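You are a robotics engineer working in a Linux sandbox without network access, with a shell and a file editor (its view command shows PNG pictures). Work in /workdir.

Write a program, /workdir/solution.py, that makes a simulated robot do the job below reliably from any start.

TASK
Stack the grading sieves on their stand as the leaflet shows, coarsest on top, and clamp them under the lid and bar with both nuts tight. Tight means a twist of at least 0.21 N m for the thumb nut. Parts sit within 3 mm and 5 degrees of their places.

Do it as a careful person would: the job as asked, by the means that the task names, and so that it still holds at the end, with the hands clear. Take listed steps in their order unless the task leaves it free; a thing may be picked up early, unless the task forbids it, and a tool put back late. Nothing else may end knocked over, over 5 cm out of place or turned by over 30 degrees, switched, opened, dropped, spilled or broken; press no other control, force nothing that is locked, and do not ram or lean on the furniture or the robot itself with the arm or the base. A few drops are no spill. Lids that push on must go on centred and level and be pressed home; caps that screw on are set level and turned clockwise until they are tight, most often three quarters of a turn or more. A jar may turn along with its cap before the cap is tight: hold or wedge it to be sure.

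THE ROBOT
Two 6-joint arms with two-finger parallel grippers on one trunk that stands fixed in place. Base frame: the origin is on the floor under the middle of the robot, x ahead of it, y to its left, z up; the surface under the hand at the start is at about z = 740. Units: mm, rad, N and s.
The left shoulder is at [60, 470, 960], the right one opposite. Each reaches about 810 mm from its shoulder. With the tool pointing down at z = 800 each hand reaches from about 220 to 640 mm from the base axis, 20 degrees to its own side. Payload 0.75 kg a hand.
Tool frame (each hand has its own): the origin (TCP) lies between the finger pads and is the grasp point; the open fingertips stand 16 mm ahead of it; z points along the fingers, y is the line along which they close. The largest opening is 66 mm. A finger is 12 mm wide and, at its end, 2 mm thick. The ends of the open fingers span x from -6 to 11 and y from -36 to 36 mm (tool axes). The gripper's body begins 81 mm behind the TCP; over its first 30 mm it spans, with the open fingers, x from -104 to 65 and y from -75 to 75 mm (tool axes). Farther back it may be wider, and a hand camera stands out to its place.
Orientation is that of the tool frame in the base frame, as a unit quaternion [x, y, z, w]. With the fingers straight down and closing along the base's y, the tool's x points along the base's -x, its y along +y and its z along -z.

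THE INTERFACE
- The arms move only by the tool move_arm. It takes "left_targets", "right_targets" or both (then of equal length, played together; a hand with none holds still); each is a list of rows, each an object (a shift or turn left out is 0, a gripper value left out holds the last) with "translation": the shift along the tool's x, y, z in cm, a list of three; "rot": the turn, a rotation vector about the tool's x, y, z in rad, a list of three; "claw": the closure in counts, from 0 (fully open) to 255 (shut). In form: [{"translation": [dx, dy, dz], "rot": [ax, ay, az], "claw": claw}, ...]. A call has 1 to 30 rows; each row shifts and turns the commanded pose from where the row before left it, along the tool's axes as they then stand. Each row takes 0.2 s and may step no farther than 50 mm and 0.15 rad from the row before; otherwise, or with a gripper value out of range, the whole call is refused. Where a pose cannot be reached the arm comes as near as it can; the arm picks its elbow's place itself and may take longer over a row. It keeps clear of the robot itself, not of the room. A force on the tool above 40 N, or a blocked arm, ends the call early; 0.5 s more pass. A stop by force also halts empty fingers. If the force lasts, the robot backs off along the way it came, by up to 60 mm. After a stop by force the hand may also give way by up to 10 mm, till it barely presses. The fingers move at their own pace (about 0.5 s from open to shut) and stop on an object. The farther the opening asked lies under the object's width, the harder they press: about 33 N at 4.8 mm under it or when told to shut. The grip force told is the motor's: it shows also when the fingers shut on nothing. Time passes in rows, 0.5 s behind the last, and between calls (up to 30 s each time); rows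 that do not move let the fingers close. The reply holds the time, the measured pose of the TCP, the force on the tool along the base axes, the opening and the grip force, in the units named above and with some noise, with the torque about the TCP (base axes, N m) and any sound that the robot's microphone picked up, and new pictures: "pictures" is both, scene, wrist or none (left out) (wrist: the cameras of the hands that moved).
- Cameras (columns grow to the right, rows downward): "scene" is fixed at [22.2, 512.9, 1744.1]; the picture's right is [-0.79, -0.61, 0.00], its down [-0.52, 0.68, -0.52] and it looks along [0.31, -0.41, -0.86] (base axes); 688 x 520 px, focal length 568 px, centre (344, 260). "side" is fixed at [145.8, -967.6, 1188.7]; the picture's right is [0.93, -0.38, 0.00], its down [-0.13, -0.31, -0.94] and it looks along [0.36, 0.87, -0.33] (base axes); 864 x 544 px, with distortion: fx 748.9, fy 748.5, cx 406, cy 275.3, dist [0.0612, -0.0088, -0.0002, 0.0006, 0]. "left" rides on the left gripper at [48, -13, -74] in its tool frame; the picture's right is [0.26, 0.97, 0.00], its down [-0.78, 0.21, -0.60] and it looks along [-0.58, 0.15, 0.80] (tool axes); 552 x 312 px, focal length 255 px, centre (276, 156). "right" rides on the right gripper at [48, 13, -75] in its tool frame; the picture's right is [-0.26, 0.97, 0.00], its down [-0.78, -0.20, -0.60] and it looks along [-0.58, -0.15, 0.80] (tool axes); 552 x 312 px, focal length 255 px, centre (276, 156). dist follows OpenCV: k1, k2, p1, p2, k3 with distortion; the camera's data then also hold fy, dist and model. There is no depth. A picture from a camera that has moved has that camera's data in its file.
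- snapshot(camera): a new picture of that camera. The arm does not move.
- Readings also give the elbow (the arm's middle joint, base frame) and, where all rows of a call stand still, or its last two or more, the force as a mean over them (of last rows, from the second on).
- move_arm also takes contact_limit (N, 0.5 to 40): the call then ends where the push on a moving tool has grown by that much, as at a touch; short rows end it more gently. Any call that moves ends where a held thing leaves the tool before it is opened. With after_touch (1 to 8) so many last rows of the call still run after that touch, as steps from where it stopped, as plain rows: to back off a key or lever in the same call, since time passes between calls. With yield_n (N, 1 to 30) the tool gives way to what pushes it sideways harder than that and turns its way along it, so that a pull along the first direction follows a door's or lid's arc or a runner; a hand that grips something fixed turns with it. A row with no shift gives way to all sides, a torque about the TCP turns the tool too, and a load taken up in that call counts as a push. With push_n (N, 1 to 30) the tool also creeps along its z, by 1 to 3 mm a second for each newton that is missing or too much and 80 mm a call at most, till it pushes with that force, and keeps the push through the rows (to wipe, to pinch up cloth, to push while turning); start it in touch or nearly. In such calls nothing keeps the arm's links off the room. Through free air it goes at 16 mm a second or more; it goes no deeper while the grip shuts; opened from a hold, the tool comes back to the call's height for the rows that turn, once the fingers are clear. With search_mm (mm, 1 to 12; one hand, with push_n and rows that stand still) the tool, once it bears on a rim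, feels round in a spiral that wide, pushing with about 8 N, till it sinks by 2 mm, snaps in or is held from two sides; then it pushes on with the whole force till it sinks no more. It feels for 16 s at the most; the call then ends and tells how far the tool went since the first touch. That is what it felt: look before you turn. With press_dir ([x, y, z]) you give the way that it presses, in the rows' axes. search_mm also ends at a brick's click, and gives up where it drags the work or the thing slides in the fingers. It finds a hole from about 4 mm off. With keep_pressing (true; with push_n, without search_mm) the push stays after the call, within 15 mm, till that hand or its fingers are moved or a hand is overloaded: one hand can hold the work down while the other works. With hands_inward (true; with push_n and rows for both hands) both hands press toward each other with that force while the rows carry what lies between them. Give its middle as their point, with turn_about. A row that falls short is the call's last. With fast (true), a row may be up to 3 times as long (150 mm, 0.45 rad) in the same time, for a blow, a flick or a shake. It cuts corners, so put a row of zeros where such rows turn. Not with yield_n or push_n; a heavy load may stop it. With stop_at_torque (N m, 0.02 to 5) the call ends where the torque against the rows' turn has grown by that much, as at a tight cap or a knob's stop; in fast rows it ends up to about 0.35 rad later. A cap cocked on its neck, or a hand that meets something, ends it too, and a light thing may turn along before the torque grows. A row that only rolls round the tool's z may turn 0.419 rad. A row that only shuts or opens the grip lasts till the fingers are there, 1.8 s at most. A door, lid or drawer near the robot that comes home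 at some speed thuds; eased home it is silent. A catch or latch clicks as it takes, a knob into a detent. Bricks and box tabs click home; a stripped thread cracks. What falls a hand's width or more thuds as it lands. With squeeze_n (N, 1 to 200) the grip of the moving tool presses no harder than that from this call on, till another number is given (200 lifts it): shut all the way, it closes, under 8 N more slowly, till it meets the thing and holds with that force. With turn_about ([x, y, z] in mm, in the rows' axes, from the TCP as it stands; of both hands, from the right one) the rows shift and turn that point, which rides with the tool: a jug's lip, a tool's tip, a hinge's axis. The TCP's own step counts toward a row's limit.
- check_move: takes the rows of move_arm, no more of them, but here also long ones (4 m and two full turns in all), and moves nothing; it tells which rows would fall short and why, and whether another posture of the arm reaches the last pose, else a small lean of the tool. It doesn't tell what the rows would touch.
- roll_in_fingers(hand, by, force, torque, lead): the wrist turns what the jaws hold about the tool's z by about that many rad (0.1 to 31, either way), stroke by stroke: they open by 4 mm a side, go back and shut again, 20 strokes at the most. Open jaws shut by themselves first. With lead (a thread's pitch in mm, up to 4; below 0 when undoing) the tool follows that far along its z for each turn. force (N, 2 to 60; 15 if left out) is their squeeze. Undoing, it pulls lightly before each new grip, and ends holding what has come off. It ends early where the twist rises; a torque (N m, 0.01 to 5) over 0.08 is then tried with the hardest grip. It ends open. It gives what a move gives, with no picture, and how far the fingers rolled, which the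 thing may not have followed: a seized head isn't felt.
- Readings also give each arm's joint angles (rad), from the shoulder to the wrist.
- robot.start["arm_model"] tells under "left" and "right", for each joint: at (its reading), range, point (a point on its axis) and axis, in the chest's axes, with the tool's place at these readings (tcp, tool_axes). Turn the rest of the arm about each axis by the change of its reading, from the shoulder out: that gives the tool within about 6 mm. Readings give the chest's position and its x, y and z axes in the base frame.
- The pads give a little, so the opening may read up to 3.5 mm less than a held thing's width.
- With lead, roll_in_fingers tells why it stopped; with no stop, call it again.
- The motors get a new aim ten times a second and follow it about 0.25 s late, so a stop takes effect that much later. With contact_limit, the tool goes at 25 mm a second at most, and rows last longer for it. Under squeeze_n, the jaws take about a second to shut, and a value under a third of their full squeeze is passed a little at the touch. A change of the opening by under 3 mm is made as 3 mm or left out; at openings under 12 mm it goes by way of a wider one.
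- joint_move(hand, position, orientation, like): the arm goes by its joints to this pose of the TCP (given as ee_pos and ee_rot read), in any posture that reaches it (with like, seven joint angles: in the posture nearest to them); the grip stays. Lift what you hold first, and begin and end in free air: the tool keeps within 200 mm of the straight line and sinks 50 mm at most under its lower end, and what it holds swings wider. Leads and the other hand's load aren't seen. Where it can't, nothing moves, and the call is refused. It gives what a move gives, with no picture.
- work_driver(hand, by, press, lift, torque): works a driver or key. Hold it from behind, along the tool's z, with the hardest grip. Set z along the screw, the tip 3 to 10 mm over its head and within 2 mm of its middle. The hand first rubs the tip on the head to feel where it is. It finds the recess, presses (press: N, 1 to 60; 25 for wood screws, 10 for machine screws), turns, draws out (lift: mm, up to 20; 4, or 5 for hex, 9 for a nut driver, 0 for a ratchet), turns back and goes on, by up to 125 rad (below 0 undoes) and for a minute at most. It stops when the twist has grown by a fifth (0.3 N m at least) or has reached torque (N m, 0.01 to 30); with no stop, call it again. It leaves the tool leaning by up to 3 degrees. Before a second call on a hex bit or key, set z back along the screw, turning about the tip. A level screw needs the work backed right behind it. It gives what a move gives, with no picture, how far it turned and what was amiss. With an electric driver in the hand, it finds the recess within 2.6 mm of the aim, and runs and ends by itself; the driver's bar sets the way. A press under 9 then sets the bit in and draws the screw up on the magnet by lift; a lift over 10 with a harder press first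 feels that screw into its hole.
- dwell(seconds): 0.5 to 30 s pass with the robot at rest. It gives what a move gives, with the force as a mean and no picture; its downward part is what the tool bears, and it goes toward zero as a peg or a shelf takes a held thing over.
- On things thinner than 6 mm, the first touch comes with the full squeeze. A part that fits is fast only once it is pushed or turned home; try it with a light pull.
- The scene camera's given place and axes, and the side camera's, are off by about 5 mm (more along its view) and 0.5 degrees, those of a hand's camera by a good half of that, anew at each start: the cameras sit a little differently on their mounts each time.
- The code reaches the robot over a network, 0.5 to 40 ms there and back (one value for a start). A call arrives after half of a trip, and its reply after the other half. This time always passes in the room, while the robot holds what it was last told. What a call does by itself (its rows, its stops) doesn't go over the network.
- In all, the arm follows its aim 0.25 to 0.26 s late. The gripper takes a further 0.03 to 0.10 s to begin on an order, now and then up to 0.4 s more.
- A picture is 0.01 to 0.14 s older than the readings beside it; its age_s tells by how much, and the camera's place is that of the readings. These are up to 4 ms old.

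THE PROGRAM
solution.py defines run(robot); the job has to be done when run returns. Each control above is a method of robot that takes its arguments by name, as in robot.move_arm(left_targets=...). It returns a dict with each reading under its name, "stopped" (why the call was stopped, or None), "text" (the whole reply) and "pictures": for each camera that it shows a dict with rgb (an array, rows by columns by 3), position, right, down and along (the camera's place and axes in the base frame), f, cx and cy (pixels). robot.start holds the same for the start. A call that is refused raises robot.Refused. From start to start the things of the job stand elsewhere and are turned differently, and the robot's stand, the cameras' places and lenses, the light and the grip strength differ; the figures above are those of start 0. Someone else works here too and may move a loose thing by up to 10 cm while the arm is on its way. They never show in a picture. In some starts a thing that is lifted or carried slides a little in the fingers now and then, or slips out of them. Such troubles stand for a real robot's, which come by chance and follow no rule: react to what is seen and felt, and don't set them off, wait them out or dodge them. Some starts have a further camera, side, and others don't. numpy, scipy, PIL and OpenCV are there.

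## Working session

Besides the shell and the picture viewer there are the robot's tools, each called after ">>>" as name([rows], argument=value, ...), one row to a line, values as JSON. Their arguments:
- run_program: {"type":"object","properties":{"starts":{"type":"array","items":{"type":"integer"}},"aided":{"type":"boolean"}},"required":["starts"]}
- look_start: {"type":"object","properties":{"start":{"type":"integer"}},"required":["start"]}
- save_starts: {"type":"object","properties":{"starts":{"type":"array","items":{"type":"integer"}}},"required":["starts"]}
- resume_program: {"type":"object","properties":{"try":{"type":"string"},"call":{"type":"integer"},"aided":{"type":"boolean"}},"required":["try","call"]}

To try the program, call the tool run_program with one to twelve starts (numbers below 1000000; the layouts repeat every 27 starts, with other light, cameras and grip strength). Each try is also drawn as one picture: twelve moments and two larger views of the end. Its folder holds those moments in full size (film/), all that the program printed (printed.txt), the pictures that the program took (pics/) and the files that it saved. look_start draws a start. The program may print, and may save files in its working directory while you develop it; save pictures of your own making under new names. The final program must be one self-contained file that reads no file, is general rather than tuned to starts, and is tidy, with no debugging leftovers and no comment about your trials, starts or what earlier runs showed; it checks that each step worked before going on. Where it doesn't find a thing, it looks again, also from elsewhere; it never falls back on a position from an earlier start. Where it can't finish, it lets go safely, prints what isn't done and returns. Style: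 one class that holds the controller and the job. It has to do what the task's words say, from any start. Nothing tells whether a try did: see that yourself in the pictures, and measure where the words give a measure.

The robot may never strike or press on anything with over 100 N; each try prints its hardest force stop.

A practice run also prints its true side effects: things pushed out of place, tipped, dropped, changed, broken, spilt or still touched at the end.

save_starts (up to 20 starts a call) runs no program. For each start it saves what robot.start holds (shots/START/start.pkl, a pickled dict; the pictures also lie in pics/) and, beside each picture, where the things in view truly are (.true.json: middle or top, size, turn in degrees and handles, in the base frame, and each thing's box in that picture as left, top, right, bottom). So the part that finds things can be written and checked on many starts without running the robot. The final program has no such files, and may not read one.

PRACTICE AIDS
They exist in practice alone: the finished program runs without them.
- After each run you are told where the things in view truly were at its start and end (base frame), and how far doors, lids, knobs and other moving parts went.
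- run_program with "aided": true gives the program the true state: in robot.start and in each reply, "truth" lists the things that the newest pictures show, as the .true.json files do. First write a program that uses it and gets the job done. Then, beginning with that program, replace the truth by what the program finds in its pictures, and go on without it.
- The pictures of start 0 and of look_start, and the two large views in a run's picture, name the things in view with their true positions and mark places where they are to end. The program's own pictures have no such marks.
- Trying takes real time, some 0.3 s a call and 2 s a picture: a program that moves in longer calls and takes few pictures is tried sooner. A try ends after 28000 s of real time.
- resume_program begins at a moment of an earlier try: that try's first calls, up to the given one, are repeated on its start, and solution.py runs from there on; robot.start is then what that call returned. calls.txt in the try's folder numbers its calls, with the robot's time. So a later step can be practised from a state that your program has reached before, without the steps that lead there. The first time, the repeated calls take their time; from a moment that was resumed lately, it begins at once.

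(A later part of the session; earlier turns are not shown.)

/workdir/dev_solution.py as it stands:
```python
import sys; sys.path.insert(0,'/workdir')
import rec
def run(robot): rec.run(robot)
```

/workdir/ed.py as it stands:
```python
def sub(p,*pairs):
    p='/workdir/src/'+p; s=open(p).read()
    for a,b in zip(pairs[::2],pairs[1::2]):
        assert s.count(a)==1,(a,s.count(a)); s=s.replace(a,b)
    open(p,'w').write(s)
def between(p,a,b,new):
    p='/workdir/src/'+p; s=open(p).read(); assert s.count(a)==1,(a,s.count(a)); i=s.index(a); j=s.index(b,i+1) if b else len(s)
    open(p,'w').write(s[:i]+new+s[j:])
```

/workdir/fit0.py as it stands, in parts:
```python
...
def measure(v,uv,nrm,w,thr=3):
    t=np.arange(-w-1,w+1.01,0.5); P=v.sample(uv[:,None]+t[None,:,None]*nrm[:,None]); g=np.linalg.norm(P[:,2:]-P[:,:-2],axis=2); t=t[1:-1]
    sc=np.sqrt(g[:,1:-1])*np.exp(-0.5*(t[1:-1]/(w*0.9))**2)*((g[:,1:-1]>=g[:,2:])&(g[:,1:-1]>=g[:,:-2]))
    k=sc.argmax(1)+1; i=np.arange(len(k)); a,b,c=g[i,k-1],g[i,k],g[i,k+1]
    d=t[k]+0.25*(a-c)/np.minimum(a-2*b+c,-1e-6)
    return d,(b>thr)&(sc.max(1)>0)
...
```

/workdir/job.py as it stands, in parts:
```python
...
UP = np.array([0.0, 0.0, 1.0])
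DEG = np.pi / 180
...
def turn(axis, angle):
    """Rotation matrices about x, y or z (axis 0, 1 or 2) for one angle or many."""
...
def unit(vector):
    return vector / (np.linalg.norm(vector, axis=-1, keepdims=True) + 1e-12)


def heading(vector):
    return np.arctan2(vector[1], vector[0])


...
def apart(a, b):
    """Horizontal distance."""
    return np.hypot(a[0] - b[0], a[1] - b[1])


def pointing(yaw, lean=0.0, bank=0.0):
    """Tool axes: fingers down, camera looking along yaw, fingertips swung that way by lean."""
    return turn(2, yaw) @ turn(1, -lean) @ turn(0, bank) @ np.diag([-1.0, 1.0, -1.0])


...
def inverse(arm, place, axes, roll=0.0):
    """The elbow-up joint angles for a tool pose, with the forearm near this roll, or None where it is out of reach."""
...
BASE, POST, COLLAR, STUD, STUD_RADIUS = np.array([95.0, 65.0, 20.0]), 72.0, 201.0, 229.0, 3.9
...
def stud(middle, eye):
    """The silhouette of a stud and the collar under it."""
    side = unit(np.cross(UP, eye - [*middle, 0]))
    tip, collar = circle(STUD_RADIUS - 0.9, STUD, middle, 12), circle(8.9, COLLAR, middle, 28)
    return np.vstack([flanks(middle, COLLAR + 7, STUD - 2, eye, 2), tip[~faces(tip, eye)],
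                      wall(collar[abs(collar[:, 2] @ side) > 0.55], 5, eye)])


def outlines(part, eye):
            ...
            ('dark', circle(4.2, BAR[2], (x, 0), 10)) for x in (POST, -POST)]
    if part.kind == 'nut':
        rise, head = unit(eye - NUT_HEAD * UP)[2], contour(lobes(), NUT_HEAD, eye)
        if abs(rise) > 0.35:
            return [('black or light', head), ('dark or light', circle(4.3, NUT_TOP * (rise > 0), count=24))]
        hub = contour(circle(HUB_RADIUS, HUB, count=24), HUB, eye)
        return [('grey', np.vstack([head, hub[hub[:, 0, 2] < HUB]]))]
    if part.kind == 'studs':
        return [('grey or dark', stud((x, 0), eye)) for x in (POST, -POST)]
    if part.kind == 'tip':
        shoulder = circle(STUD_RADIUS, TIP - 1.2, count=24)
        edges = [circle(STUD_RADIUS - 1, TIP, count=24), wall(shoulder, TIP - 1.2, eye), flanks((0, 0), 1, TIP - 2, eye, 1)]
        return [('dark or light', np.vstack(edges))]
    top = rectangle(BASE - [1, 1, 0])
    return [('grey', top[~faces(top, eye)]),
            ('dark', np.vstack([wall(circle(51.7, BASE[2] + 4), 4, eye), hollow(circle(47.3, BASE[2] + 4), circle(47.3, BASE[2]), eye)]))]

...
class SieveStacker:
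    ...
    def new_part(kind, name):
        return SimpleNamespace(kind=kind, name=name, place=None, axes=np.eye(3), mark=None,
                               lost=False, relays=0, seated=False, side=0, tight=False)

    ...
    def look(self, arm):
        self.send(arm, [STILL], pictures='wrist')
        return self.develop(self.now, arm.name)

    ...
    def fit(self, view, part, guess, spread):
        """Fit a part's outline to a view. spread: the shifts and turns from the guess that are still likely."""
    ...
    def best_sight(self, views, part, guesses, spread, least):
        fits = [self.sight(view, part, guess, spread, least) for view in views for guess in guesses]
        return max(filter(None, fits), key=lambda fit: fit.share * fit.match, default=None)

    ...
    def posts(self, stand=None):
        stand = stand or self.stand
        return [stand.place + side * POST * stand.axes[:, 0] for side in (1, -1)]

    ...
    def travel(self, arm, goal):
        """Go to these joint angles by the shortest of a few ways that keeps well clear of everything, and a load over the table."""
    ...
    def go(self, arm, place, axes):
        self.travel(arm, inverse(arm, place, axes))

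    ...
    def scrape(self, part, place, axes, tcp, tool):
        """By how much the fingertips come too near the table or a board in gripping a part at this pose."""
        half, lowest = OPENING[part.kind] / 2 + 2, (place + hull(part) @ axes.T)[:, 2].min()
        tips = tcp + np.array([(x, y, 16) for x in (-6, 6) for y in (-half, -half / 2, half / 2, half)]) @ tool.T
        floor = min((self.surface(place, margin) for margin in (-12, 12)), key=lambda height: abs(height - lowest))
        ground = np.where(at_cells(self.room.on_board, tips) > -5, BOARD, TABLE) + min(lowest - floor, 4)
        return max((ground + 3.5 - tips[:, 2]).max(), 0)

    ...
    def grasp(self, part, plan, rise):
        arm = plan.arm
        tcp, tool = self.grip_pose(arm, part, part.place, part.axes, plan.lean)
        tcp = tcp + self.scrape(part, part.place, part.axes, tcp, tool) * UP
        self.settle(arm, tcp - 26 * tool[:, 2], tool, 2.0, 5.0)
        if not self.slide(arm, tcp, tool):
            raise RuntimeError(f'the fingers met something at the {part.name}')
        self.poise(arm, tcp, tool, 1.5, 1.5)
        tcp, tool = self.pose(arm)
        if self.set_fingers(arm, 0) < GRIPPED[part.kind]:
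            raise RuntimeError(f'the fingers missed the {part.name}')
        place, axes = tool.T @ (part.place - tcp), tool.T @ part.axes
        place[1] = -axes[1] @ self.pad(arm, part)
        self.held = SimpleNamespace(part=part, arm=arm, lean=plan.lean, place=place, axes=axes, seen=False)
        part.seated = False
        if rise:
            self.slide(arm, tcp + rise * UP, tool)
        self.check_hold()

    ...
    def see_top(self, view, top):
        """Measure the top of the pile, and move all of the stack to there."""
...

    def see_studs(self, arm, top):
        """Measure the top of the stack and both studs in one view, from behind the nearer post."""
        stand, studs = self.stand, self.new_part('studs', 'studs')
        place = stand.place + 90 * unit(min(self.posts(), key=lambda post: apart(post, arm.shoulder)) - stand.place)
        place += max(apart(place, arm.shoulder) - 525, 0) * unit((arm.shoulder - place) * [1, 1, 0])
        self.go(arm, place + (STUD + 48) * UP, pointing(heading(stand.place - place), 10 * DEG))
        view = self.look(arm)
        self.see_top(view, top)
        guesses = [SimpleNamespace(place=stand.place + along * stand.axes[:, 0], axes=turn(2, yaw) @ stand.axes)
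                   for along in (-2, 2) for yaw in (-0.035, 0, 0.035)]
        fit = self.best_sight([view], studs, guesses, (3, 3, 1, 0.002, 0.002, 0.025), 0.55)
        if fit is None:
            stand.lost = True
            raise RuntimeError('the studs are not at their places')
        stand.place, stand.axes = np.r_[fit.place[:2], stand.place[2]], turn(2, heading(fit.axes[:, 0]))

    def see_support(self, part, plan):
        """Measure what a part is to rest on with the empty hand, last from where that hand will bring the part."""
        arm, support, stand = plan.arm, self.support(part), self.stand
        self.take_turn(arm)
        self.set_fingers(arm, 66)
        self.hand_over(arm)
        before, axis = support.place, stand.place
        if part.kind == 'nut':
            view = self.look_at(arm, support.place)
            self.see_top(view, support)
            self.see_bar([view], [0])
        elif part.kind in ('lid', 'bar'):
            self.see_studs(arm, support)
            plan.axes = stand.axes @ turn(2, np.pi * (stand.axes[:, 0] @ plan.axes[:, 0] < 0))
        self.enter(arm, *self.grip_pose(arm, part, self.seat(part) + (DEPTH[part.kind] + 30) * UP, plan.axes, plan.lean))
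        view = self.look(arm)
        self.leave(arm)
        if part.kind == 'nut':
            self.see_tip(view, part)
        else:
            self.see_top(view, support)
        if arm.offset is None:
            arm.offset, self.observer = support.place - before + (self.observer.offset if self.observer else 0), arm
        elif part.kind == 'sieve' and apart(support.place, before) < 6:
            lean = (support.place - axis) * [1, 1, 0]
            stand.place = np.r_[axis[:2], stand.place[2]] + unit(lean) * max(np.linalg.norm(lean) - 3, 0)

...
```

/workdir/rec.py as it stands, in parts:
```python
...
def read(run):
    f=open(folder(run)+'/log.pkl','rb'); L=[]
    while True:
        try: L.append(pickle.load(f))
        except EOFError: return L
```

```bash
cd /workdir; cat ed.py; python - <<'E'
from ed import sub
sub('src/b_shapes.py',"[('grey or dark', stud((x, 0), eye))","[('grey or dark or light', stud((x, 0), eye))")
sub('src/f_handle.py',"tcp = tcp + self.scrape(part, part.place, part.axes, tcp, tool) * UP","tcp = tcp + min(self.scrape(part, part.place, part.axes, tcp, tool), 3.5) * UP")
old=open('src/h_job.py').read(); a=old.index('    def see_studs('); b=old.index('    def see_support(')
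new='''    def see_studs(self, arm, top):
        """Measure the top of the stack and both studs in one view from behind the nearer post; from aside too if they show badly."""
        stand, studs, seen = self.stand, self.new_part('studs', 'studs'), []
        behind = unit(min(self.posts(), key=lambda post: apart(post, arm.shoulder)) - stand.place)
        for aside in (0, 0.25, -0.25):
            place = stand.place + 90 * turn(2, aside) @ behind
            place += max(apart(place, arm.shoulder) - 525, 0) * unit((arm.shoulder - place) * [1, 1, 0])
            self.go(arm, place + (STUD + 48) * UP, pointing(heading(stand.place - place), 10 * DEG))
            view = self.look(arm)
            self.see_top(view, top)
            guesses = [SimpleNamespace(place=stand.place + along * stand.axes[:, 0], axes=turn(2, yaw) @ stand.axes)
                       for along in (-2, 2) for yaw in (-0.035, 0, 0.035)]
            if fit := self.best_sight([view], studs, guesses, (3, 3, 1, 0.002, 0.002, 0.025), 0.6):
                seen.append((fit.share, fit.place - top.place, heading(fit.axes[:, 0])))
                if fit.share > 0.76:
                    break
        if not seen:
            stand.lost = True
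            raise RuntimeError('the studs are not at their places')
        _, offset, yaw = max(seen, key=lambda measure: measure[0])
        stand.place, stand.axes = np.r_[(top.place + offset)[:2], stand.place[2]], turn(2, yaw)

'''
open('src/h_job.py','w').write(old[:a]+new+old[b:])
E
python build.py; diff job.py solution.py; python /tmp/lint.py | tail -4; cp solution.py solution_033.py; sed -n 1,60p fake.py | cut -c1-220
```

```text
def sub(p,*pairs):
    p='/workdir/src/'+p; s=open(p).read()
    for a,b in zip(pairs[::2],pairs[1::2]):
        assert s.count(a)==1,(a,s.count(a)); s=s.replace(a,b)
    open(p,'w').write(s)
def between(p,a,b,new):
    p='/workdir/src/'+p; s=open(p).read(); assert s.count(a)==1,(a,s.count(a)); i=s.index(a); j=s.index(b,i+1) if b else len(s)
    open(p,'w').write(s[:i]+new+s[j:])
attrs []
defs ['__init__']
classes ['SieveStacker'] lines 1984 longest 138
['def footprint(part):', '            others = [footprint(other) for other in self.things() if other is not part]', '        known = prism_gap(cells, [footprint(part) for part in self.things()]).min(-1) < 25', '            self.room.taken |= prism_gap(cells, footprint(bar))[..., 0] < 10', '        return self.stand.place is not None and prism_gap(place, footprint(self.stand))[0] < 0', '        prisms = [footprint(part) for part in self.things() if not any(part is other for other in but)]', "            print('Setback:', trouble)", "        print('Not done: ' + '; '.join(undone) if undone else 'The sieves are stacked and clamped.')"]
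"kinematic dry run of the planner on saved rooms: python fake.py [-v] layout[:seed] ...  (seed>0 shifts the room and shuffles the parts)"
from vt import *
import pickle,sys
VERB='-v' in sys.argv
class Fake(SieveStacker):
    def __init__(s,lay,seed=0):
        s.__dict__.update(pickle.load(open('/workdir/v/room_%d.pkl'%lay if lay<27 else sorted(__import__('glob').glob('/workdir/runs/0[2-9]*_start%d/state_46.pkl'%lay))[-1],'rb'))); s.now={'left_ft_force':[0,0,0],'right_
        for p in s.parts+[s.stand]: p.relays=0; p.lost=False
        for a in s.arms: a.q=s.posture(a,15,250,1040); a.w=66; a.parked=True; a.unsure=False
        r=s.room; r.bare=np.minimum(np.where(r.bare<r.inside,r.bare,999),np.minimum(r.inside+OVERHANG,-r.on_board))
        if seed: s.perturb()
    def perturb(s):
        r=s.rng; yaw=r.uniform(-4,4)*DEG; R=turn(2,yaw); c=s.stand.place*[1,1,0]
        d=np.array([np.clip(c[0]+r.uniform(-30,30),440,650)-c[0],r.uniform(-40,40),0])
        if s.seed>=200: d,R=0*d,np.eye(3)
        P=np.dstack([GRID_X,GRID_Y,0*GRID_X]); Q=(P-c-d)@R+c
        for k,v in vars(s.room).items(): setattr(s.room,k,at_cells(v,Q))
        for p in s.things(): p.place=R@(p.place-c)+c+d; p.axes=R@p.axes
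        rounds=s.layers[:8]; pl=[p.place for p in rounds]
        if 200>s.seed>=100:
            for p,k in zip(rounds,r.permutation(8)): p.place=pl[k]
        for n in range(230):
            p=s.parts[r.integers(11)]; q=p.place+(r.uniform(30,100) if n>=30 else r.uniform(0,25))*level(r.uniform(0,7)); pts=q+hull(p)@p.axes.T
            if p.kind!='bar' and prism_gap(pts,s.obstacles(but=[p])).min()>8 and at_cells(s.room.inside,pts).min()>5 and not at_cells(s.room.taken,pts).any():
                p.place=np.r_[q[:2],s.surface(q)]
                if n>=30: break
    def reading(s,a): return a.q-a.error[:6]
    def opening(s,a): return a.w
    def resume(s,a): pass
    def relax(s,a): pass
    def move(s,a,path,step=0,**k):
        for q in path:
            if q is None: raise RuntimeError('cannot reach '+' '.join(f.name for f in __import__('traceback').extract_stack()[-5:-1]))
            if step<=20 and abs(q-a.q).max()>.5: s.log.append('JUMP%.1f:%s'%(abs(q-a.q).max(),'/'.join(f.name for f in __import__('traceback').extract_stack()[-4:-1])))
            s.t+=np.linalg.norm(forward(a,q)[0]-forward(a,a.q)[0])/(5*step or 200); a.q=q
        s.t+=1.5; a.parked=False; return True
    def drive(s,*a,**k): return True
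    def settle(s,a,place,axes,*r,**k): s.t+=3; return s.move(a,[inverse(a,place,axes,a.q[3])])
    def sway(s,*a): pass
    def feel(s,a,w): s.move(a,[inverse(a,*s.tool_for(s.seat(s.held.part),s.held_pose().axes))])
    def roll(s,a,angle,pace,**k): s.t+=4; return not (k and pace<0.25)
    def set_fingers(s,a,w,sq=0): s.t+=2; a.w=w or 28; return a.w
    def look(s,a): tcp,tool=s.pose(a); s.t+=1; return SimpleNamespace(tcp=tcp,tool=tool,arm=a)
    def sight(s,view,part,guess,*a,**k): return SimpleNamespace(place=guess.place+s.rng.normal(size=3)*[.4,.4,0],axes=guess.axes,share=.8,match=.8)
    def hunt(s,views,part,*a): return s.sight(None,part,part)
    def centre_camera(s,a,nut): nut.place=nut.place-6*UP
    def pull(s,p):
        SieveStacker.pull(s,p); s.stand.place=s.stand.place+s.rng.normal(size=3)*[5,5,0]; s.stand.axes=s.stand.axes@turn(2,s.rng.normal()*.07); s.log.append('pull'+p.arm.name[0])
    def draw_stand(s):
        SieveStacker.draw_stand(s); s.log.append('STAND%s/%d(%d)'%(np.int32(s.stand.place[:2]),heading(s.stand.axes[:,0])/DEG,s.overreach(s.stand.place,heading(s.stand.axes[:,0]))+NUT_REACH))
    def take(s,part,plan):
        s.log.append('%s:%s%d/%.0f'%(part.name[:3],plan.arm.name[0],round(plan.lean/DEG),plan.strain)); SieveStacker.take(s,part,plan)
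    def set_down(s,place,axes): s.log[-1]+='>%d,%d'%tuple(place[:2]); SieveStacker.set_down(s,place,axes)
    def attempt(s,step):
        if getattr(s,'n',0)>1: raise SystemError
        r=SieveStacker.attempt(step); s.n=getattr(s,'n',0)+bool(r)
        if r and not hasattr(s,'pic'): s.pic=roomimage(s)
        return r
if __name__=='__main__':
  for arg in [a for a in sys.argv[1:] if a!='-v']:Traceback (most recent call last):
  File "<stdin>", line 2, in <module>
  File "/workdir/ed.py", line 2, in sub
    p='/workdir/src/'+p; s=open(p).read()
                           ~~~~^^^
FileNotFoundError: [Errno 2] No such file or directory: '/workdir/src/src/b_shapes.py'
```

```bash
cd /workdir; python - <<'E'
from ed import sub,between
sub('b_shapes.py',"[('grey or dark', stud((x, 0), eye))","[('grey or dark or light', stud((x, 0), eye))")
sub('f_handle.py',"tcp = tcp + self.scrape(part, part.place, part.axes, tcp, tool) * UP","tcp = tcp + min(self.scrape(part, part.place, part.axes, tcp, tool), 3.5) * UP")
between('h_job.py','    def see_studs(','    def see_support(','''    def stud_postures(self, arm):
        """Joint angles from which the camera sees both studs: right behind the nearer post, then a little to either side."""
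        middle = self.stand.place
        behind = unit(min(self.posts(), key=lambda post: apart(post, arm.shoulder)) - middle)
        for place in middle + 90 * turn(2, [0, 0.25, -0.25]) @ behind:
            place += max(apart(place, arm.shoulder) - 525, 0) * unit((arm.shoulder - place) * [1, 1, 0])
            joints = inverse(arm, place + (STUD + 48) * UP, pointing(heading(middle - place), 10 * DEG))
            if joints is not None:
                yield joints

    def see_studs(self, arm, top):
        """Measure the top of the stack and both studs in one view; in further ones if the studs show badly."""
        stand, studs, seen = self.stand, self.new_part('studs', 'studs'), []
        for joints in self.stud_postures(arm):
            self.travel(arm, joints)
            view = self.look(arm)
            self.see_top(view, top)
            guesses = [SimpleNamespace(place=stand.place + along * stand.axes[:, 0], axes=turn(2, yaw) @ stand.axes)
                       for along in (-2, 2) for yaw in (-0.035, 0, 0.035)]
            if fit := self.best_sight([view], studs, guesses, (3, 3, 1, 0.002, 0.002, 0.025), 0.6):
                seen.append((fit.share, fit.place - top.place, heading(fit.axes[:, 0])))
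                if fit.share > 0.76:
                    break
        if not seen:
            stand.lost = True
            raise RuntimeError('the studs are not at their places')
        _, offset, yaw = max(seen, key=lambda measure: measure[0])
        stand.place, stand.axes = np.r_[(top.place + offset)[:2], stand.place[2]], turn(2, yaw)

''')
E
python build.py; diff job.py solution.py | head -70; python /tmp/lint.py | tail -4 | head -3; export OMP_NUM_THREADS=1; sed -i 's/share=.8,match=.8/share=.7,match=.8/' fake.py; (python fake.py 5 12 14 | cut -c1-400 &  python fake.py 0 10 23 | cut -c1-400; wait); sed -i 's/share=.7,match=.8/share=.8,match=.8/' fake.py
```

```text
297c297
<         return [('grey or dark or light', stud((x, 0), eye)) for x in (POST, -POST)]
---
>         return [('grey or dark', stud((x, 0), eye)) for x in (POST, -POST)]
1264c1264
<         tcp = tcp + min(self.scrape(part, part.place, part.axes, tcp, tool), 3.5) * UP
---
>         tcp = tcp + self.scrape(part, part.place, part.axes, tcp, tool) * UP
1671,1680d1670
<     def stud_postures(self, arm):
<         """Joint angles from which the camera sees both studs: right behind the nearer post, then a little to either side."""
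<         middle = self.stand.place
<         behind = unit(min(self.posts(), key=lambda post: apart(post, arm.shoulder)) - middle)
<         for place in middle + 90 * turn(2, [0, 0.25, -0.25]) @ behind:
<             place += max(apart(place, arm.shoulder) - 525, 0) * unit((arm.shoulder - place) * [1, 1, 0])
<             joints = inverse(arm, place + (STUD + 48) * UP, pointing(heading(middle - place), 10 * DEG))
<             if joints is not None:
<                 yield joints
< 
1682,1694c1672,1682
<         """Measure the top of the stack and both studs in one view; in further ones if the studs show badly."""
<         stand, studs, seen = self.stand, self.new_part('studs', 'studs'), []
<         for joints in self.stud_postures(arm):
<             self.travel(arm, joints)
<             view = self.look(arm)
<             self.see_top(view, top)
<             guesses = [SimpleNamespace(place=stand.place + along * stand.axes[:, 0], axes=turn(2, yaw) @ stand.axes)
<                        for along in (-2, 2) for yaw in (-0.035, 0, 0.035)]
<             if fit := self.best_sight([view], studs, guesses, (3, 3, 1, 0.002, 0.002, 0.025), 0.6):
<                 seen.append((fit.share, fit.place - top.place, heading(fit.axes[:, 0])))
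<                 if fit.share > 0.76:
<                     break
<         if not seen:
---
>         """Measure the top of the stack and both studs in one view, from behind the nearer post."""
>         stand, studs = self.stand, self.new_part('studs', 'studs')
>         place = stand.place + 90 * unit(min(self.posts(), key=lambda post: apart(post, arm.shoulder)) - stand.place)
>         place += max(apart(place, arm.shoulder) - 525, 0) * unit((arm.shoulder - place) * [1, 1, 0])
>         self.go(arm, place + (STUD + 48) * UP, pointing(heading(stand.place - place), 10 * DEG))
>         view = self.look(arm)
>         self.see_top(view, top)
>         guesses = [SimpleNamespace(place=stand.place + along * stand.axes[:, 0], axes=turn(2, yaw) @ stand.axes)
>                    for along in (-2, 2) for yaw in (-0.035, 0, 0.035)]
>         fit = self.best_sight([view], studs, guesses, (3, 3, 1, 0.002, 0.002, 0.025), 0.55)
>         if fit is None:
1697,1698c1685
<         _, offset, yaw = max(seen, key=lambda measure: measure[0])
<         stand.place, stand.axes = np.r_[(top.place + offset)[:2], stand.place[2]], turn(2, yaw)
---
>         stand.place, stand.axes = np.r_[fit.place[:2], stand.place[2]], turn(2, heading(fit.axes[:, 0]))
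attrs []
defs ['__init__']
classes ['SieveStacker'] lines 1997 longest 138
0 ok yel:r0/0>450,-512 fir:r20/2>546,-266 sec:l0/0>390,202 pullr pulll STAND[401  26]/68(532) | 1584s cpu30
10 ok fir:r0/1>450,-302 pullr pulll STAND[357  29]/67(510) sec:l10/5 | 1503s cpu15
23 ok yel:l0/0>432,256 ora:l0/0>492,370 sec:l30/4>288,-128 pullr pulll STAND[387   1]/81(521) | 1546s cpu28
5 ok red:l0/0>414,196 pan:r0/0>486,-170 sec:l0/1>342,4 sec:r0/0>504,-260 pulll pullr STAND[396  11]/84(525) gre:l-30/2 fir:l-10/4 | 1728s cpu34
12 ok pan:l0/0>486,394 bar:r0/0>348,-98 bar:l20/4>534,598 lid:r20/1>348,10 lid:l0/0>318,598 fir:l0/0>330,250 pulll STAND[361  87]/-174(529) pan:l-10/2 pur:l-10/1 blu:r-10/3 gre:l-10/1 yel:r30/2 sec:l0/7>432,406 | 1674s cpu49
14 ok bar:l30/5>606,502 lid:r42/6>402,88 lid:l0/0>414,460 fir:l0/0>384,340 sec:l0/0>510,472 pulll STAND[417 173]/3(519) pan:l-30/5 blu:r0/0>438,-14 yel:r30/2>438,-14 | 2127s cpu38
```

```bash
cd /workdir; cp -r src src_034; sed -i 's/fit.share > 0.76/fit.share > 1.1/' job.py; grep -c "fit.share > 1.1" job.py; cp dev_solution.py solution.py
```

```text
1
```

>>> run_program(starts=[201,194,221,226,216,218,220,222,223,225,229,231], aided=true)

```text
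start 201: the program ran to its end; ended at 1341 s after 798 calls; force stops 0; side effects: none; picture: runs/034_start201/film.png
truly, at the start (base frame, mm): sieve stand middle [523.0, 103.0, 854.0], turned -17.0 degrees; catch pan middle [326.0, 25.0, 754.0], turned 46.0 degrees; grading sieve middle [420.0, 496.0, 762.0], turned 84.0 degrees; grading sieve middle [422.0, -297.0, 762.0], turned -91.0 degrees; grading sieve middle [599.0, 506.0, 762.0], turned -41.0 degrees; grading sieve middle [495.0, -105.0, 762.0], turned 115.0 degrees; grading sieve middle [399.0, 314.0, 762.0], turned 103.0 degrees; grading sieve middle [566.0, 300.0, 762.0], turned -90.0 degrees; sieve lid middle [645.0, -324.0, 758.0], turned -125.0 degrees; clamp bar middle [324.0, -228.0, 760.0], turned -91.0 degrees; thumb nut middle [291.0, 432.0, 751.0], turned 179.0 degrees; thumb nut middle [347.0, 136.0, 748.0], turned 53.0 degrees; parts board middle [466.0, 368.0, 744.0], turned -90.0 degrees; leaflet middle [750.0, 77.0, 873.0], turned -91.0 degrees; parts board middle [459.0, -230.0, 747.0], turned -91.0 degrees
truly, at the end (base frame, mm): sieve stand middle [367.0, 98.0, 854.0], turned 12.0 degrees; catch pan middle [367.0, 98.0, 774.0], turned -33.0 degrees; grading sieve middle [367.0, 97.0, 796.0], turned -76.0 degrees; grading sieve middle [367.0, 98.0, 818.0], turned 161.0 degrees; grading sieve middle [367.0, 98.0, 840.0], turned -112.0 degrees; grading sieve middle [367.0, 98.0, 862.0], turned -116.0 degrees; grading sieve middle [367.0, 98.0, 884.0], turned -40.0 degrees; grading sieve middle [367.0, 98.0, 906.0], turned 121.0 degrees; sieve lid middle [367.0, 99.0, 927.0], turned -114.0 degrees; clamp bar middle [368.0, 99.0, 946.0], turned -168.0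 degrees; thumb nut middle [438.0, 113.0, 959.0], turned -164.0 degrees; thumb nut middle [297.0, 83.0, 959.0], turned -24.0 degrees; parts board middle [466.0, 368.0, 744.0], turned -90.0 degrees; parts board middle [459.0, -230.0, 747.0], turned -91.0 degrees
Setback: the lid was not at its place
Setback: the second nut lies otherwise than it seemed
The sieves are stacked and clamped.
real 2633 s cpu 128 s

start 194: the program ran to its end; ended at 1709 s after 991 calls; force stops 0; side effects: none; picture: runs/034_start194/film.png
truly, at the start (base frame, mm): sieve stand middle [551.0, 49.0, 854.0], turned 1.0 degrees; catch pan middle [460.0, -161.0, 762.0], turned -47.0 degrees; grading sieve middle [500.0, 442.0, 762.0], turned -164.0 degrees; grading sieve middle [479.0, -358.0, 762.0], turned -86.0 degrees; grading sieve middle [694.0, 419.0, 761.0], turned -41.0 degrees; grading sieve middle [604.0, -213.0, 762.0], turned -86.0 degrees; grading sieve middle [569.0, 229.0, 762.0], turned 140.0 degrees; grading sieve middle [362.0, 72.0, 754.0], turned -38.0 degrees; sieve lid middle [650.0, -395.0, 760.0], turned 49.0 degrees; clamp bar middle [374.0, -297.0, 760.0], turned -86.0 degrees; thumb nut middle [327.0, 203.0, 748.0], turned -146.0 degrees; thumb nut middle [341.0, 423.0, 749.0], turned -170.0 degrees; parts board middle [509.0, -288.0, 747.0], turned -86.0 degrees
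truly, at the end (base frame, mm): sieve stand middle [407.0, 23.0, 854.0], turned 72.0 degrees; catch pan middle [408.0, 24.0, 774.0], turned 38.0 degrees; grading sieve middle [407.0, 24.0, 796.0], turned 79.0 degrees; grading sieve middle [407.0, 24.0, 818.0], turned -18.0 degrees; grading sieve middle [407.0, 24.0, 840.0], turned -68.0 degrees; grading sieve middle [408.0, 25.0, 862.0], turned -62.0 degrees; grading sieve middle [408.0, 24.0, 884.0], turned 159.0 degrees; grading sieve middle [409.0, 24.0, 906.0], turned -108.0 degrees; sieve lid middle [409.0, 23.0, 927.0], turned 120.0 degrees; clamp bar middle [406.0, 23.0, 946.0], turned -108.0 degrees; thumb nut middle [385.0, -45.0, 959.0], turned -90.0 degrees; thumb nut middle [429.0, 92.0, 959.0], turned -142.0 degrees; parts board middle [517.0, 317.0, 744.0], turned -90.0 degrees; parts board middle [509.0, -288.0, 747.0], turned -86.0 degrees
Setback: the fingers missed the first nut
Setback: the first nut was not at its place
Setback: the first nut does not stay in its seat
Setback: the first nut lies otherwise than it seemed
The sieves are stacked and clamped.
real 3284 s cpu 222 s

start 221: the program ran to its end; ended at 1434 s after 818 calls; force stops 0; side effects: none; picture: runs/034_start221/film.png
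truly, at the start (base frame, mm): sieve stand middle [551.0, 49.0, 854.0], turned 1.0 degrees; catch pan middle [460.0, -161.0, 762.0], turned -47.0 degrees; grading sieve middle [500.0, 442.0, 762.0], turned -164.0 degrees; grading sieve middle [479.0, -358.0, 762.0], turned -86.0 degrees; grading sieve middle [694.0, 419.0, 761.0], turned -41.0 degrees; grading sieve middle [604.0, -213.0, 762.0], turned -86.0 degrees; grading sieve middle [569.0, 229.0, 762.0], turned 140.0 degrees; grading sieve middle [362.0, 72.0, 754.0], turned -38.0 degrees; sieve lid middle [650.0, -395.0, 760.0], turned 49.0 degrees; clamp bar middle [374.0, -297.0, 760.0], turned -86.0 degrees; thumb nut middle [327.0, 203.0, 748.0], turned -146.0 degrees; thumb nut middle [341.0, 423.0, 749.0], turned -170.0 degrees; parts board middle [509.0, -288.0, 747.0], turned -86.0 degrees
truly, at the end (base frame, mm): sieve stand middle [402.0, 5.0, 854.0], turned 82.0 degrees; catch pan middle [403.0, 5.0, 774.0], turned 45.0 degrees; grading sieve middle [403.0, 6.0, 796.0], turned 90.0 degrees; grading sieve middle [402.0, 5.0, 818.0], turned 7.0 degrees; grading sieve middle [403.0, 6.0, 840.0], turned -58.0 degrees; grading sieve middle [403.0, 6.0, 862.0], turned -98.0 degrees; grading sieve middle [403.0, 6.0, 884.0], turned 164.0 degrees; grading sieve middle [403.0, 5.0, 906.0], turned -53.0 degrees; sieve lid middle [402.0, 5.0, 927.0], turned 131.0 degrees; clamp bar middle [402.0, 4.0, 946.0], turned -98.0 degrees; thumb nut middle [393.0, -66.0, 959.0], turned 56.0 degrees; thumb nut middle [412.0, 76.0, 959.0], turned -166.0 degrees; parts board middle [516.0, 318.0, 744.0], turned -90.0 degrees; parts board middle [509.0, -288.0, 747.0], turned -86.0 degrees
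The sieves are stacked and clamped.
real 2750 s cpu 112 s

start 226: the program ran to its end; ended at 1187 s after 720 calls; force stops 0; side effects: none; picture: runs/034_start226/film.png
truly, at the start (base frame, mm): sieve stand middle [484.0, 23.0, 854.0], turned -133.0 degrees; catch pan middle [411.0, -215.0, 762.0], turned -90.0 degrees; grading sieve middle [310.0, 469.0, 762.0], turned -99.0 degrees; grading sieve middle [404.0, -431.0, 762.0], turned -99.0 degrees; grading sieve middle [507.0, 487.0, 762.0], turned 136.0 degrees; grading sieve middle [546.0, -215.0, 762.0], turned -90.0 degrees; grading sieve middle [429.0, 262.0, 762.0], turned -90.0 degrees; grading sieve middle [589.0, 315.0, 762.0], turned 92.0 degrees; sieve lid middle [589.0, -413.0, 760.0], turned -150.0 degrees; clamp bar middle [311.0, -282.0, 760.0], turned -90.0 degrees; thumb nut middle [298.0, 39.0, 748.0], turned -60.0 degrees; thumb nut middle [288.0, 254.0, 751.0], turned -67.0 degrees; parts board middle [446.0, -283.0, 747.0], turned -90.0 degrees; parts board middle [464.0, 330.0, 744.0], turned -90.0 degrees; leaflet middle [746.0, 18.0, 873.0], turned -90.0 degrees
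truly, at the end (base frame, mm): sieve stand middle [364.0, 30.0, 854.0], turned -128.0 degrees; catch pan middle [364.0, 31.0, 774.0], turned -41.0 degrees; grading sieve middle [365.0, 30.0, 796.0], turned 128.0 degrees; grading sieve middle [365.0, 30.0, 818.0], turned -51.0 degrees; grading sieve middle [365.0, 31.0, 840.0], turned -4.0 degrees; grading sieve middle [364.0, 31.0, 862.0], turned -22.0 degrees; grading sieve middle [364.0, 31.0, 884.0], turned 130.0 degrees; grading sieve middle [364.0, 31.0, 906.0], turned 62.0 degrees; sieve lid middle [364.0, 31.0, 927.0], turned -97.0 degrees; clamp bar middle [364.0, 30.0, 946.0], turned -128.0 degrees; thumb nut middle [319.0, -26.0, 959.0], turned 172.0 degrees; thumb nut middle [409.0, 87.0, 959.0], turned -120.0 degrees; parts board middle [464.0, 330.0, 744.0], turned -90.0 degrees; parts board middle [446.0, -283.0, 747.0], turned -90.0 degrees
The sieves are stacked and clamped.
real 2523 s cpu 82 s

start 216: the program ran to its end; ended at 1291 s after 776 calls; force stops 0; side effects: none; picture: runs/034_start216/film.png
truly, at the start (base frame, mm): sieve stand middle [564.0, 32.0, 854.0], turned -87.0 degrees; catch pan middle [457.0, -235.0, 762.0], turned -88.0 degrees; grading sieve middle [368.0, 417.0, 762.0], turned -130.0 degrees; grading sieve middle [461.0, -371.0, 762.0], turned -88.0 degrees; grading sieve middle [648.0, 413.0, 762.0], turned 162.0 degrees; grading sieve middle [403.0, -69.0, 754.0], turned -35.0 degrees; grading sieve middle [468.0, 258.0, 762.0], turned -89.0 degrees; grading sieve middle [603.0, 260.0, 762.0], turned -89.0 degrees; sieve lid middle [646.0, -412.0, 760.0], turned 40.0 degrees; clamp bar middle [359.0, -306.0, 760.0], turned -88.0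 degrees; thumb nut middle [443.0, 108.0, 748.0], turned -97.0 degrees; thumb nut middle [428.0, 38.0, 748.0], turned -37.0 degrees; parts board middle [494.0, -302.0, 747.0], turned -88.0 degrees; parts board middle [502.0, 327.0, 744.0], turned -89.0 degrees
truly, at the end (base frame, mm): sieve stand middle [382.0, -1.0, 854.0], turned -96.0 degrees; catch pan middle [383.0, 0.0, 774.0], turned 9.0 degrees; grading sieve middle [383.0, 0.0, 796.0], turned 122.0 degrees; grading sieve middle [383.0, 1.0, 818.0], turned 9.0 degrees; grading sieve middle [383.0, 1.0, 840.0], turned 160.0 degrees; grading sieve middle [383.0, 1.0, 862.0], turned 32.0 degrees; grading sieve middle [383.0, 0.0, 884.0], turned 162.0 degrees; grading sieve middle [383.0, 0.0, 906.0], turned -103.0 degrees; sieve lid middle [383.0, -1.0, 927.0], turned 128.0 degrees; clamp bar middle [383.0, -1.0, 946.0], turned -96.0 degrees; thumb nut middle [389.0, 71.0, 959.0], turned -56.0 degrees; thumb nut middle [375.0, -72.0, 959.0], turned -89.0 degrees; parts board middle [502.0, 327.0, 744.0], turned -89.0 degrees; parts board middle [494.0, -302.0, 747.0], turned -88.0 degrees
The sieves are stacked and clamped.
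real 2435 s cpu 104 s

start 218: the program ran to its end; ended at 1227 s after 717 calls; force stops 0; side effects: none; picture: runs/034_start218/film.png
truly, at the start (base frame, mm): sieve stand middle [516.0, 18.0, 854.0], turned -90.0 degrees; catch pan middle [351.0, -121.0, 760.0], turned 118.0 degrees; grading sieve middle [403.0, 436.0, 762.0], turned 84.0 degrees; grading sieve middle [427.0, -364.0, 762.0], turned -89.0 degrees; grading sieve middle [630.0, 417.0, 761.0], turned -162.0 degrees; grading sieve middle [506.0, -177.0, 762.0], turned 136.0 degrees; grading sieve middle [345.0, 228.0, 762.0], turned -77.0 degrees; grading sieve middle [569.0, 189.0, 762.0], turned 80.0 degrees; sieve lid middle [592.0, -413.0, 760.0], turned 96.0 degrees; clamp bar middle [326.0, -298.0, 760.0], turned -89.0 degrees; thumb nut middle [374.0, 58.0, 748.0], turned -97.0 degrees; thumb nut middle [357.0, 8.0, 748.0], turned -91.0 degrees; parts board middle [461.0, -296.0, 747.0], turned -89.0 degrees; parts board middle [458.0, 309.0, 744.0], turned -88.0 degrees; leaflet middle [753.0, 3.0, 873.0], turned -93.0 degrees
truly, at the end (base frame, mm): sieve stand middle [384.0, 25.0, 854.0], turned -119.0 degrees; catch pan middle [384.0, 26.0, 774.0], turned -175.0 degrees; grading sieve middle [384.0, 25.0, 796.0], turned -43.0 degrees; grading sieve middle [383.0, 26.0, 818.0], turned -13.0 degrees; grading sieve middle [383.0, 26.0, 840.0], turned 161.0 degrees; grading sieve middle [383.0, 26.0, 862.0], turned -164.0 degrees; grading sieve middle [382.0, 26.0, 884.0], turned 160.0 degrees; grading sieve middle [383.0, 26.0, 906.0], turned 62.0 degrees; sieve lid middle [383.0, 25.0, 927.0], turned 157.0 degrees; clamp bar middle [383.0, 25.0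, 946.0], turned -119.0 degrees; thumb nut middle [418.0, 88.0, 959.0], turned 5.0 degrees; thumb nut middle [349.0, -38.0, 959.0], turned -152.0 degrees; parts board middle [458.0, 309.0, 744.0], turned -88.0 degrees; parts board middle [461.0, -296.0, 747.0], turned -89.0 degrees
Setback: the second nut was not at its place
The sieves are stacked and clamped.
real 2381 s cpu 105 s

start 220: the program ran to its end; ended at 1147 s after 690 calls; force stops 0; side effects: none; picture: runs/034_start220/film.png
truly, at the start (base frame, mm): sieve stand middle [481.0, 27.0, 854.0], turned -8.0 degrees; catch pan middle [415.0, -189.0, 762.0], turned -93.0 degrees; grading sieve middle [318.0, 531.0, 762.0], turned 26.0 degrees; grading sieve middle [423.0, -342.0, 762.0], turned -19.0 degrees; grading sieve middle [597.0, 385.0, 762.0], turned 94.0 degrees; grading sieve middle [550.0, -195.0, 762.0], turned -93.0 degrees; grading sieve middle [408.0, 317.0, 762.0], turned -91.0 degrees; grading sieve middle [538.0, 246.0, 762.0], turned -17.0 degrees; sieve lid middle [639.0, -334.0, 757.0], turned 57.0 degrees; clamp bar middle [312.0, -252.0, 760.0], turned -93.0 degrees; thumb nut middle [297.0, 310.0, 756.0], turned -42.0 degrees; thumb nut middle [315.0, 86.0, 748.0], turned -64.0 degrees; parts board middle [446.0, -258.0, 747.0], turned -93.0 degrees
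truly, at the end (base frame, mm): sieve stand middle [349.0, 14.0, 854.0], turned -95.0 degrees; catch pan middle [349.0, 14.0, 774.0], turned 5.0 degrees; grading sieve middle [349.0, 14.0, 796.0], turned -82.0 degrees; grading sieve middle [348.0, 15.0, 818.0], turned 77.0 degrees; grading sieve middle [348.0, 15.0, 840.0], turned -13.0 degrees; grading sieve middle [348.0, 15.0, 862.0], turned -58.0 degrees; grading sieve middle [348.0, 14.0, 884.0], turned 160.0 degrees; grading sieve middle [348.0, 14.0, 906.0], turned -155.0 degrees; sieve lid middle [348.0, 14.0, 927.0], turned 142.0 degrees; clamp bar middle [349.0, 14.0, 946.0], turned -95.0 degrees; thumb nut middle [355.0, 86.0, 959.0], turned -57.0 degrees; thumb nut middle [342.0, -58.0, 959.0], turned -55.0 degrees; parts board middle [444.0, 384.0, 744.0], turned -91.0 degrees; parts board middle [447.0, -258.0, 747.0], turned -93.0 degrees
Setback: the second nut was not at its place
The sieves are stacked and clamped.
real 2380 s cpu 86 s

start 222: the program ran to its end; ended at 1193 s after 699 calls; force stops 0; side effects: none; picture: runs/034_start222/film.png
truly, at the start (base frame, mm): sieve stand middle [544.0, 45.0, 854.0], turned -89.0 degrees; catch pan middle [338.0, 64.0, 754.0], turned -115.0 degrees; grading sieve middle [403.0, 482.0, 762.0], turned -26.0 degrees; grading sieve middle [415.0, -337.0, 762.0], turned -88.0 degrees; grading sieve middle [606.0, 491.0, 762.0], turned 46.0 degrees; grading sieve middle [546.0, -197.0, 762.0], turned -88.0 degrees; grading sieve middle [325.0, 330.0, 762.0], turned 16.0 degrees; grading sieve middle [554.0, 287.0, 762.0], turned -97.0 degrees; sieve lid middle [583.0, -353.0, 760.0], turned -143.0 degrees; clamp bar middle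 [313.0, -273.0, 760.0], turned -88.0 degrees; thumb nut middle [277.0, 182.0, 748.0], turned 13.0 degrees; thumb nut middle [440.0, -28.0, 748.0], turned 46.0 degrees; parts board middle [448.0, -268.0, 747.0], turned -88.0 degrees; parts board middle [460.0, 330.0, 744.0], turned -87.0 degrees; leaflet middle [746.0, 18.0, 873.0], turned -90.0 degrees
truly, at the end (base frame, mm): sieve stand middle [362.0, 41.0, 854.0], turned -127.0 degrees; catch pan middle [362.0, 41.0, 774.0], turned 60.0 degrees; grading sieve middle [361.0, 41.0, 796.0], turned -165.0 degrees; grading sieve middle [361.0, 41.0, 818.0], turned -22.0 degrees; grading sieve middle [361.0, 42.0, 840.0], turned -96.0 degrees; grading sieve middle [361.0, 42.0, 862.0], turned 80.0 degrees; grading sieve middle [360.0, 42.0, 884.0], turned -120.0 degrees; grading sieve middle [361.0, 42.0, 906.0], turned 111.0 degrees; sieve lid middle [361.0, 42.0, 927.0], turned -92.0 degrees; clamp bar middle [361.0, 41.0, 946.0], turned -127.0 degrees; thumb nut middle [405.0, 99.0, 959.0], turned -112.0 degrees; thumb nut middle [318.0, -16.0, 959.0], turned -21.0 degrees; parts board middle [460.0, 330.0, 744.0], turned -87.0 degrees; parts board middle [448.0, -268.0, 747.0], turned -88.0 degrees
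The sieves are stacked and clamped.
real 2390 s cpu 94 s

start 223: the program ran to its end; ended at 1609 s after 970 calls; force stops 0; side effects: none; picture: runs/034_start223/film.png
truly, at the start (base frame, mm): sieve stand middle [647.0, 113.0, 854.0], turned -98.0 degrees; catch pan middle [446.0, -11.0, 760.0], turned -109.0 degrees; grading sieve middle [451.0, 580.0, 761.0], turned -156.0 degrees; grading sieve middle [541.0, -294.0, 762.0], turned -128.0 degrees; grading sieve middle [595.0, 528.0, 762.0], turned -15.0 degrees; grading sieve middle [663.0, -121.0, 762.0], turned -92.0 degrees; grading sieve middle [429.0, 251.0, 760.0], turned 95.0 degrees; grading sieve middle [638.0, 357.0, 762.0], turned -53.0 degrees; sieve lid middle [736.0, -293.0, 759.0], turned 27.0 degrees; clamp bar middle [426.0, -181.0, 760.0], turned -92.0 degrees; thumb nut middle [392.0, 159.0, 748.0], turned -4.0 degrees; thumb nut middle [525.0, 116.0, 748.0], turned 109.0 degrees; parts board middle [561.0, -186.0, 747.0], turned -92.0 degrees
truly, at the end (base frame, mm): sieve stand middle [463.0, 155.0, 854.0], turned -134.0 degrees; catch pan middle [463.0, 155.0, 774.0], turned -103.0 degrees; grading sieve middle [464.0, 155.0, 796.0], turned 35.0 degrees; grading sieve middle [464.0, 155.0, 818.0], turned 13.0 degrees; grading sieve middle [464.0, 155.0, 840.0], turned -157.0 degrees; grading sieve middle [463.0, 156.0, 862.0], turned -151.0 degrees; grading sieve middle [463.0, 156.0, 884.0], turned -42.0 degrees; grading sieve middle [463.0, 156.0, 906.0], turned -82.0 degrees; sieve lid middle [463.0, 155.0, 927.0], turned -56.0 degrees; clamp bar middle [463.0, 155.0, 946.0], turned -134.0 degrees; thumb nut middle [413.0, 103.0, 959.0],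 turned 13.0 degrees; thumb nut middle [513.0, 207.0, 959.0], turned 113.0 degrees; parts board middle [549.0, 427.0, 744.0], turned -86.0 degrees; parts board middle [563.0, -186.0, 747.0], turned -92.0 degrees
The sieves are stacked and clamped.
real 3027 s cpu 136 s

start 225: the program ran to its end; ended at 1124 s after 689 calls; force stops 0; side effects: none; picture: runs/034_start225/film.png
truly, at the start (base frame, mm): sieve stand middle [518.0, 236.0, 854.0], turned 67.0 degrees; catch pan middle [424.0, 8.0, 762.0], turned -93.0 degrees; grading sieve middle [322.0, 594.0, 762.0], turned 77.0 degrees; grading sieve middle [428.0, -162.0, 762.0], turned 28.0 degrees; grading sieve middle [594.0, 719.0, 761.0], turned 62.0 degrees; grading sieve middle [559.0, 1.0, 762.0], turned -93.0 degrees; grading sieve middle [328.0, 258.0, 754.0], turned -135.0 degrees; grading sieve middle [563.0, 492.0, 762.0], turned -90.0 degrees; sieve lid middle [633.0, -172.0, 758.0], turned 179.0 degrees; clamp bar middle [321.0, -55.0, 760.0], turned -93.0 degrees; thumb nut middle [460.0, 459.0, 756.0], turned -119.0 degrees; thumb nut middle [331.0, 484.0, 756.0], turned -90.0 degrees; parts board middle [455.0, -62.0, 747.0], turned -93.0 degrees; leaflet middle [754.0, 198.0, 873.0], turned -92.0 degrees; parts board middle [463.0, 559.0, 744.0], turned -90.0 degrees
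truly, at the end (base frame, mm): sieve stand middle [517.0, 237.0, 854.0], turned 67.0 degrees; catch pan middle [518.0, 237.0, 774.0], turned -63.0 degrees; grading sieve middle [518.0, 237.0, 796.0], turned -43.0 degrees; grading sieve middle [518.0, 237.0, 818.0], turned -158.0 degrees; grading sieve middle [517.0, 237.0, 840.0], turned 7.0 degrees; grading sieve middle [517.0, 237.0, 862.0], turned -65.0 degrees; grading sieve middle [517.0, 238.0, 884.0], turned 91.0 degrees; grading sieve middle [517.0, 238.0, 906.0], turned 147.0 degrees; sieve lid middle [518.0, 238.0, 927.0], turned -124.0 degrees; clamp bar middle [517.0, 238.0, 946.0], turned -113.0 degrees; thumb nut middle [489.0, 171.0, 959.0], turned -67.0 degrees; thumb nut middle [545.0, 303.0, 959.0], turned -129.0 degrees; parts board middle [463.0, 559.0, 744.0], turned -90.0 degrees
Setback: the orange was not at its place
Setback: the bar slipped out of the fingers
The sieves are stacked and clamped.
real 2192 s cpu 81 s

start 229: the program ran to its end; ended at 1139 s after 650 calls; force stops 0; side effects: none; picture: runs/034_start229/film.png
truly, at the start (base frame, mm): sieve stand middle [482.0, 40.0, 854.0], turned -90.0 degrees; catch pan middle [424.0, -204.0, 762.0], turned -94.0 degrees; grading sieve middle [357.0, 465.0, 762.0], turned 100.0 degrees; grading sieve middle [414.0, -340.0, 762.0], turned -94.0 degrees; grading sieve middle [598.0, 459.0, 762.0], turned -152.0 degrees; grading sieve middle [567.0, -158.0, 762.0], turned 145.0 degrees; grading sieve middle [339.0, 94.0, 754.0], turned 98.0 degrees; grading sieve middle [552.0, 260.0, 762.0], turned -94.0 degrees; sieve lid middle [565.0, -319.0, 760.0], turned 49.0 degrees; clamp bar middle [319.0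, -264.0, 760.0], turned -94.0 degrees; thumb nut middle [302.0, 331.0, 756.0], turned 147.0 degrees; thumb nut middle [344.0, -67.0, 748.0], turned -85.0 degrees; parts board middle [454.0, -275.0, 747.0], turned -94.0 degrees; parts board middle [456.0, 334.0, 744.0], turned -94.0 degrees; leaflet middle [751.0, 6.0, 873.0], turned -89.0 degrees
truly, at the end (base frame, mm): sieve stand middle [380.0, 40.0, 854.0], turned -123.0 degrees; catch pan middle [380.0, 40.0, 774.0], turned -41.0 degrees; grading sieve middle [381.0, 40.0, 796.0], turned -31.0 degrees; grading sieve middle [380.0, 40.0, 818.0], turned -39.0 degrees; grading sieve middle [380.0, 40.0, 840.0], turned 75.0 degrees; grading sieve middle [379.0, 41.0, 862.0], turned 163.0 degrees; grading sieve middle [379.0, 41.0, 884.0], turned -91.0 degrees; grading sieve middle [379.0, 41.0, 906.0], turned -107.0 degrees; sieve lid middle [380.0, 41.0, 927.0], turned 106.0 degrees; clamp bar middle [379.0, 40.0, 946.0], turned -123.0 degrees; thumb nut middle [419.0, 100.0, 959.0], turned 144.0 degrees; thumb nut middle [340.0, -20.0, 959.0], turned -104.0 degrees; parts board middle [456.0, 334.0, 744.0], turned -94.0 degrees; parts board middle [454.0, -275.0, 747.0], turned -94.0 degrees
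Setback: the first nut was not at its place
The sieves are stacked and clamped.
real 2229 s cpu 93 s

start 231: the program ran to its end; ended at 1194 s after 688 calls; force stops 0; side effects: none; picture: runs/034_start231/film.png
truly, at the start (base frame, mm): sieve stand middle [510.0, 100.0, 854.0], turned -21.0 degrees; catch pan middle [406.0, -100.0, 762.0], turned -90.0 degrees; grading sieve middle [425.0, 535.0, 762.0], turned -89.0 degrees; grading sieve middle [431.0, -288.0, 762.0], turned -93.0 degrees; grading sieve middle [590.0, 609.0, 761.0], turned -40.0 degrees; grading sieve middle [541.0, -99.0, 762.0], turned -90.0 degrees; grading sieve middle [410.0, 299.0, 762.0], turned -96.0 degrees; grading sieve middle [616.0, 432.0, 762.0], turned 93.0 degrees; sieve lid middle [572.0, -301.0, 760.0], turned 2.0 degrees; clamp bar middle [307.0, -168.0, 760.0], turned -90.0 degrees; thumb nut middle [298.0, 533.0, 756.0], turned -44.0 degrees; thumb nut middle [348.0, 202.0, 748.0], turned 18.0 degrees; parts board middle [442.0, -167.0, 747.0], turned -90.0 degrees
truly, at the end (base frame, mm): sieve stand middle [353.0, 102.0, 854.0], turned -2.0 degrees; catch pan middle [354.0, 102.0, 774.0], turned 41.0 degrees; grading sieve middle [353.0, 102.0, 796.0], turned -152.0 degrees; grading sieve middle [353.0, 103.0, 818.0], turned 80.0 degrees; grading sieve middle [353.0, 103.0, 840.0], turned -52.0 degrees; grading sieve middle [353.0, 103.0, 862.0], turned 6.0 degrees; grading sieve middle [353.0, 103.0, 884.0], turned 117.0 degrees; grading sieve middle [353.0, 103.0, 906.0], turned -57.0 degrees; sieve lid middle [354.0, 102.0, 927.0], turned 0.0 degrees; clamp bar middle [353.0, 102.0, 946.0], turned -2.0 degrees; thumb nut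 middle [281.0, 105.0, 959.0], turned 149.0 degrees; thumb nut middle [425.0, 99.0, 959.0], turned -138.0 degrees; parts board middle [465.0, 444.0, 744.0], turned -89.0 degrees; parts board middle [442.0, -167.0, 747.0], turned -90.0 degrees
The sieves are stacked and clamped.
real 2286 s cpu 98 s
```

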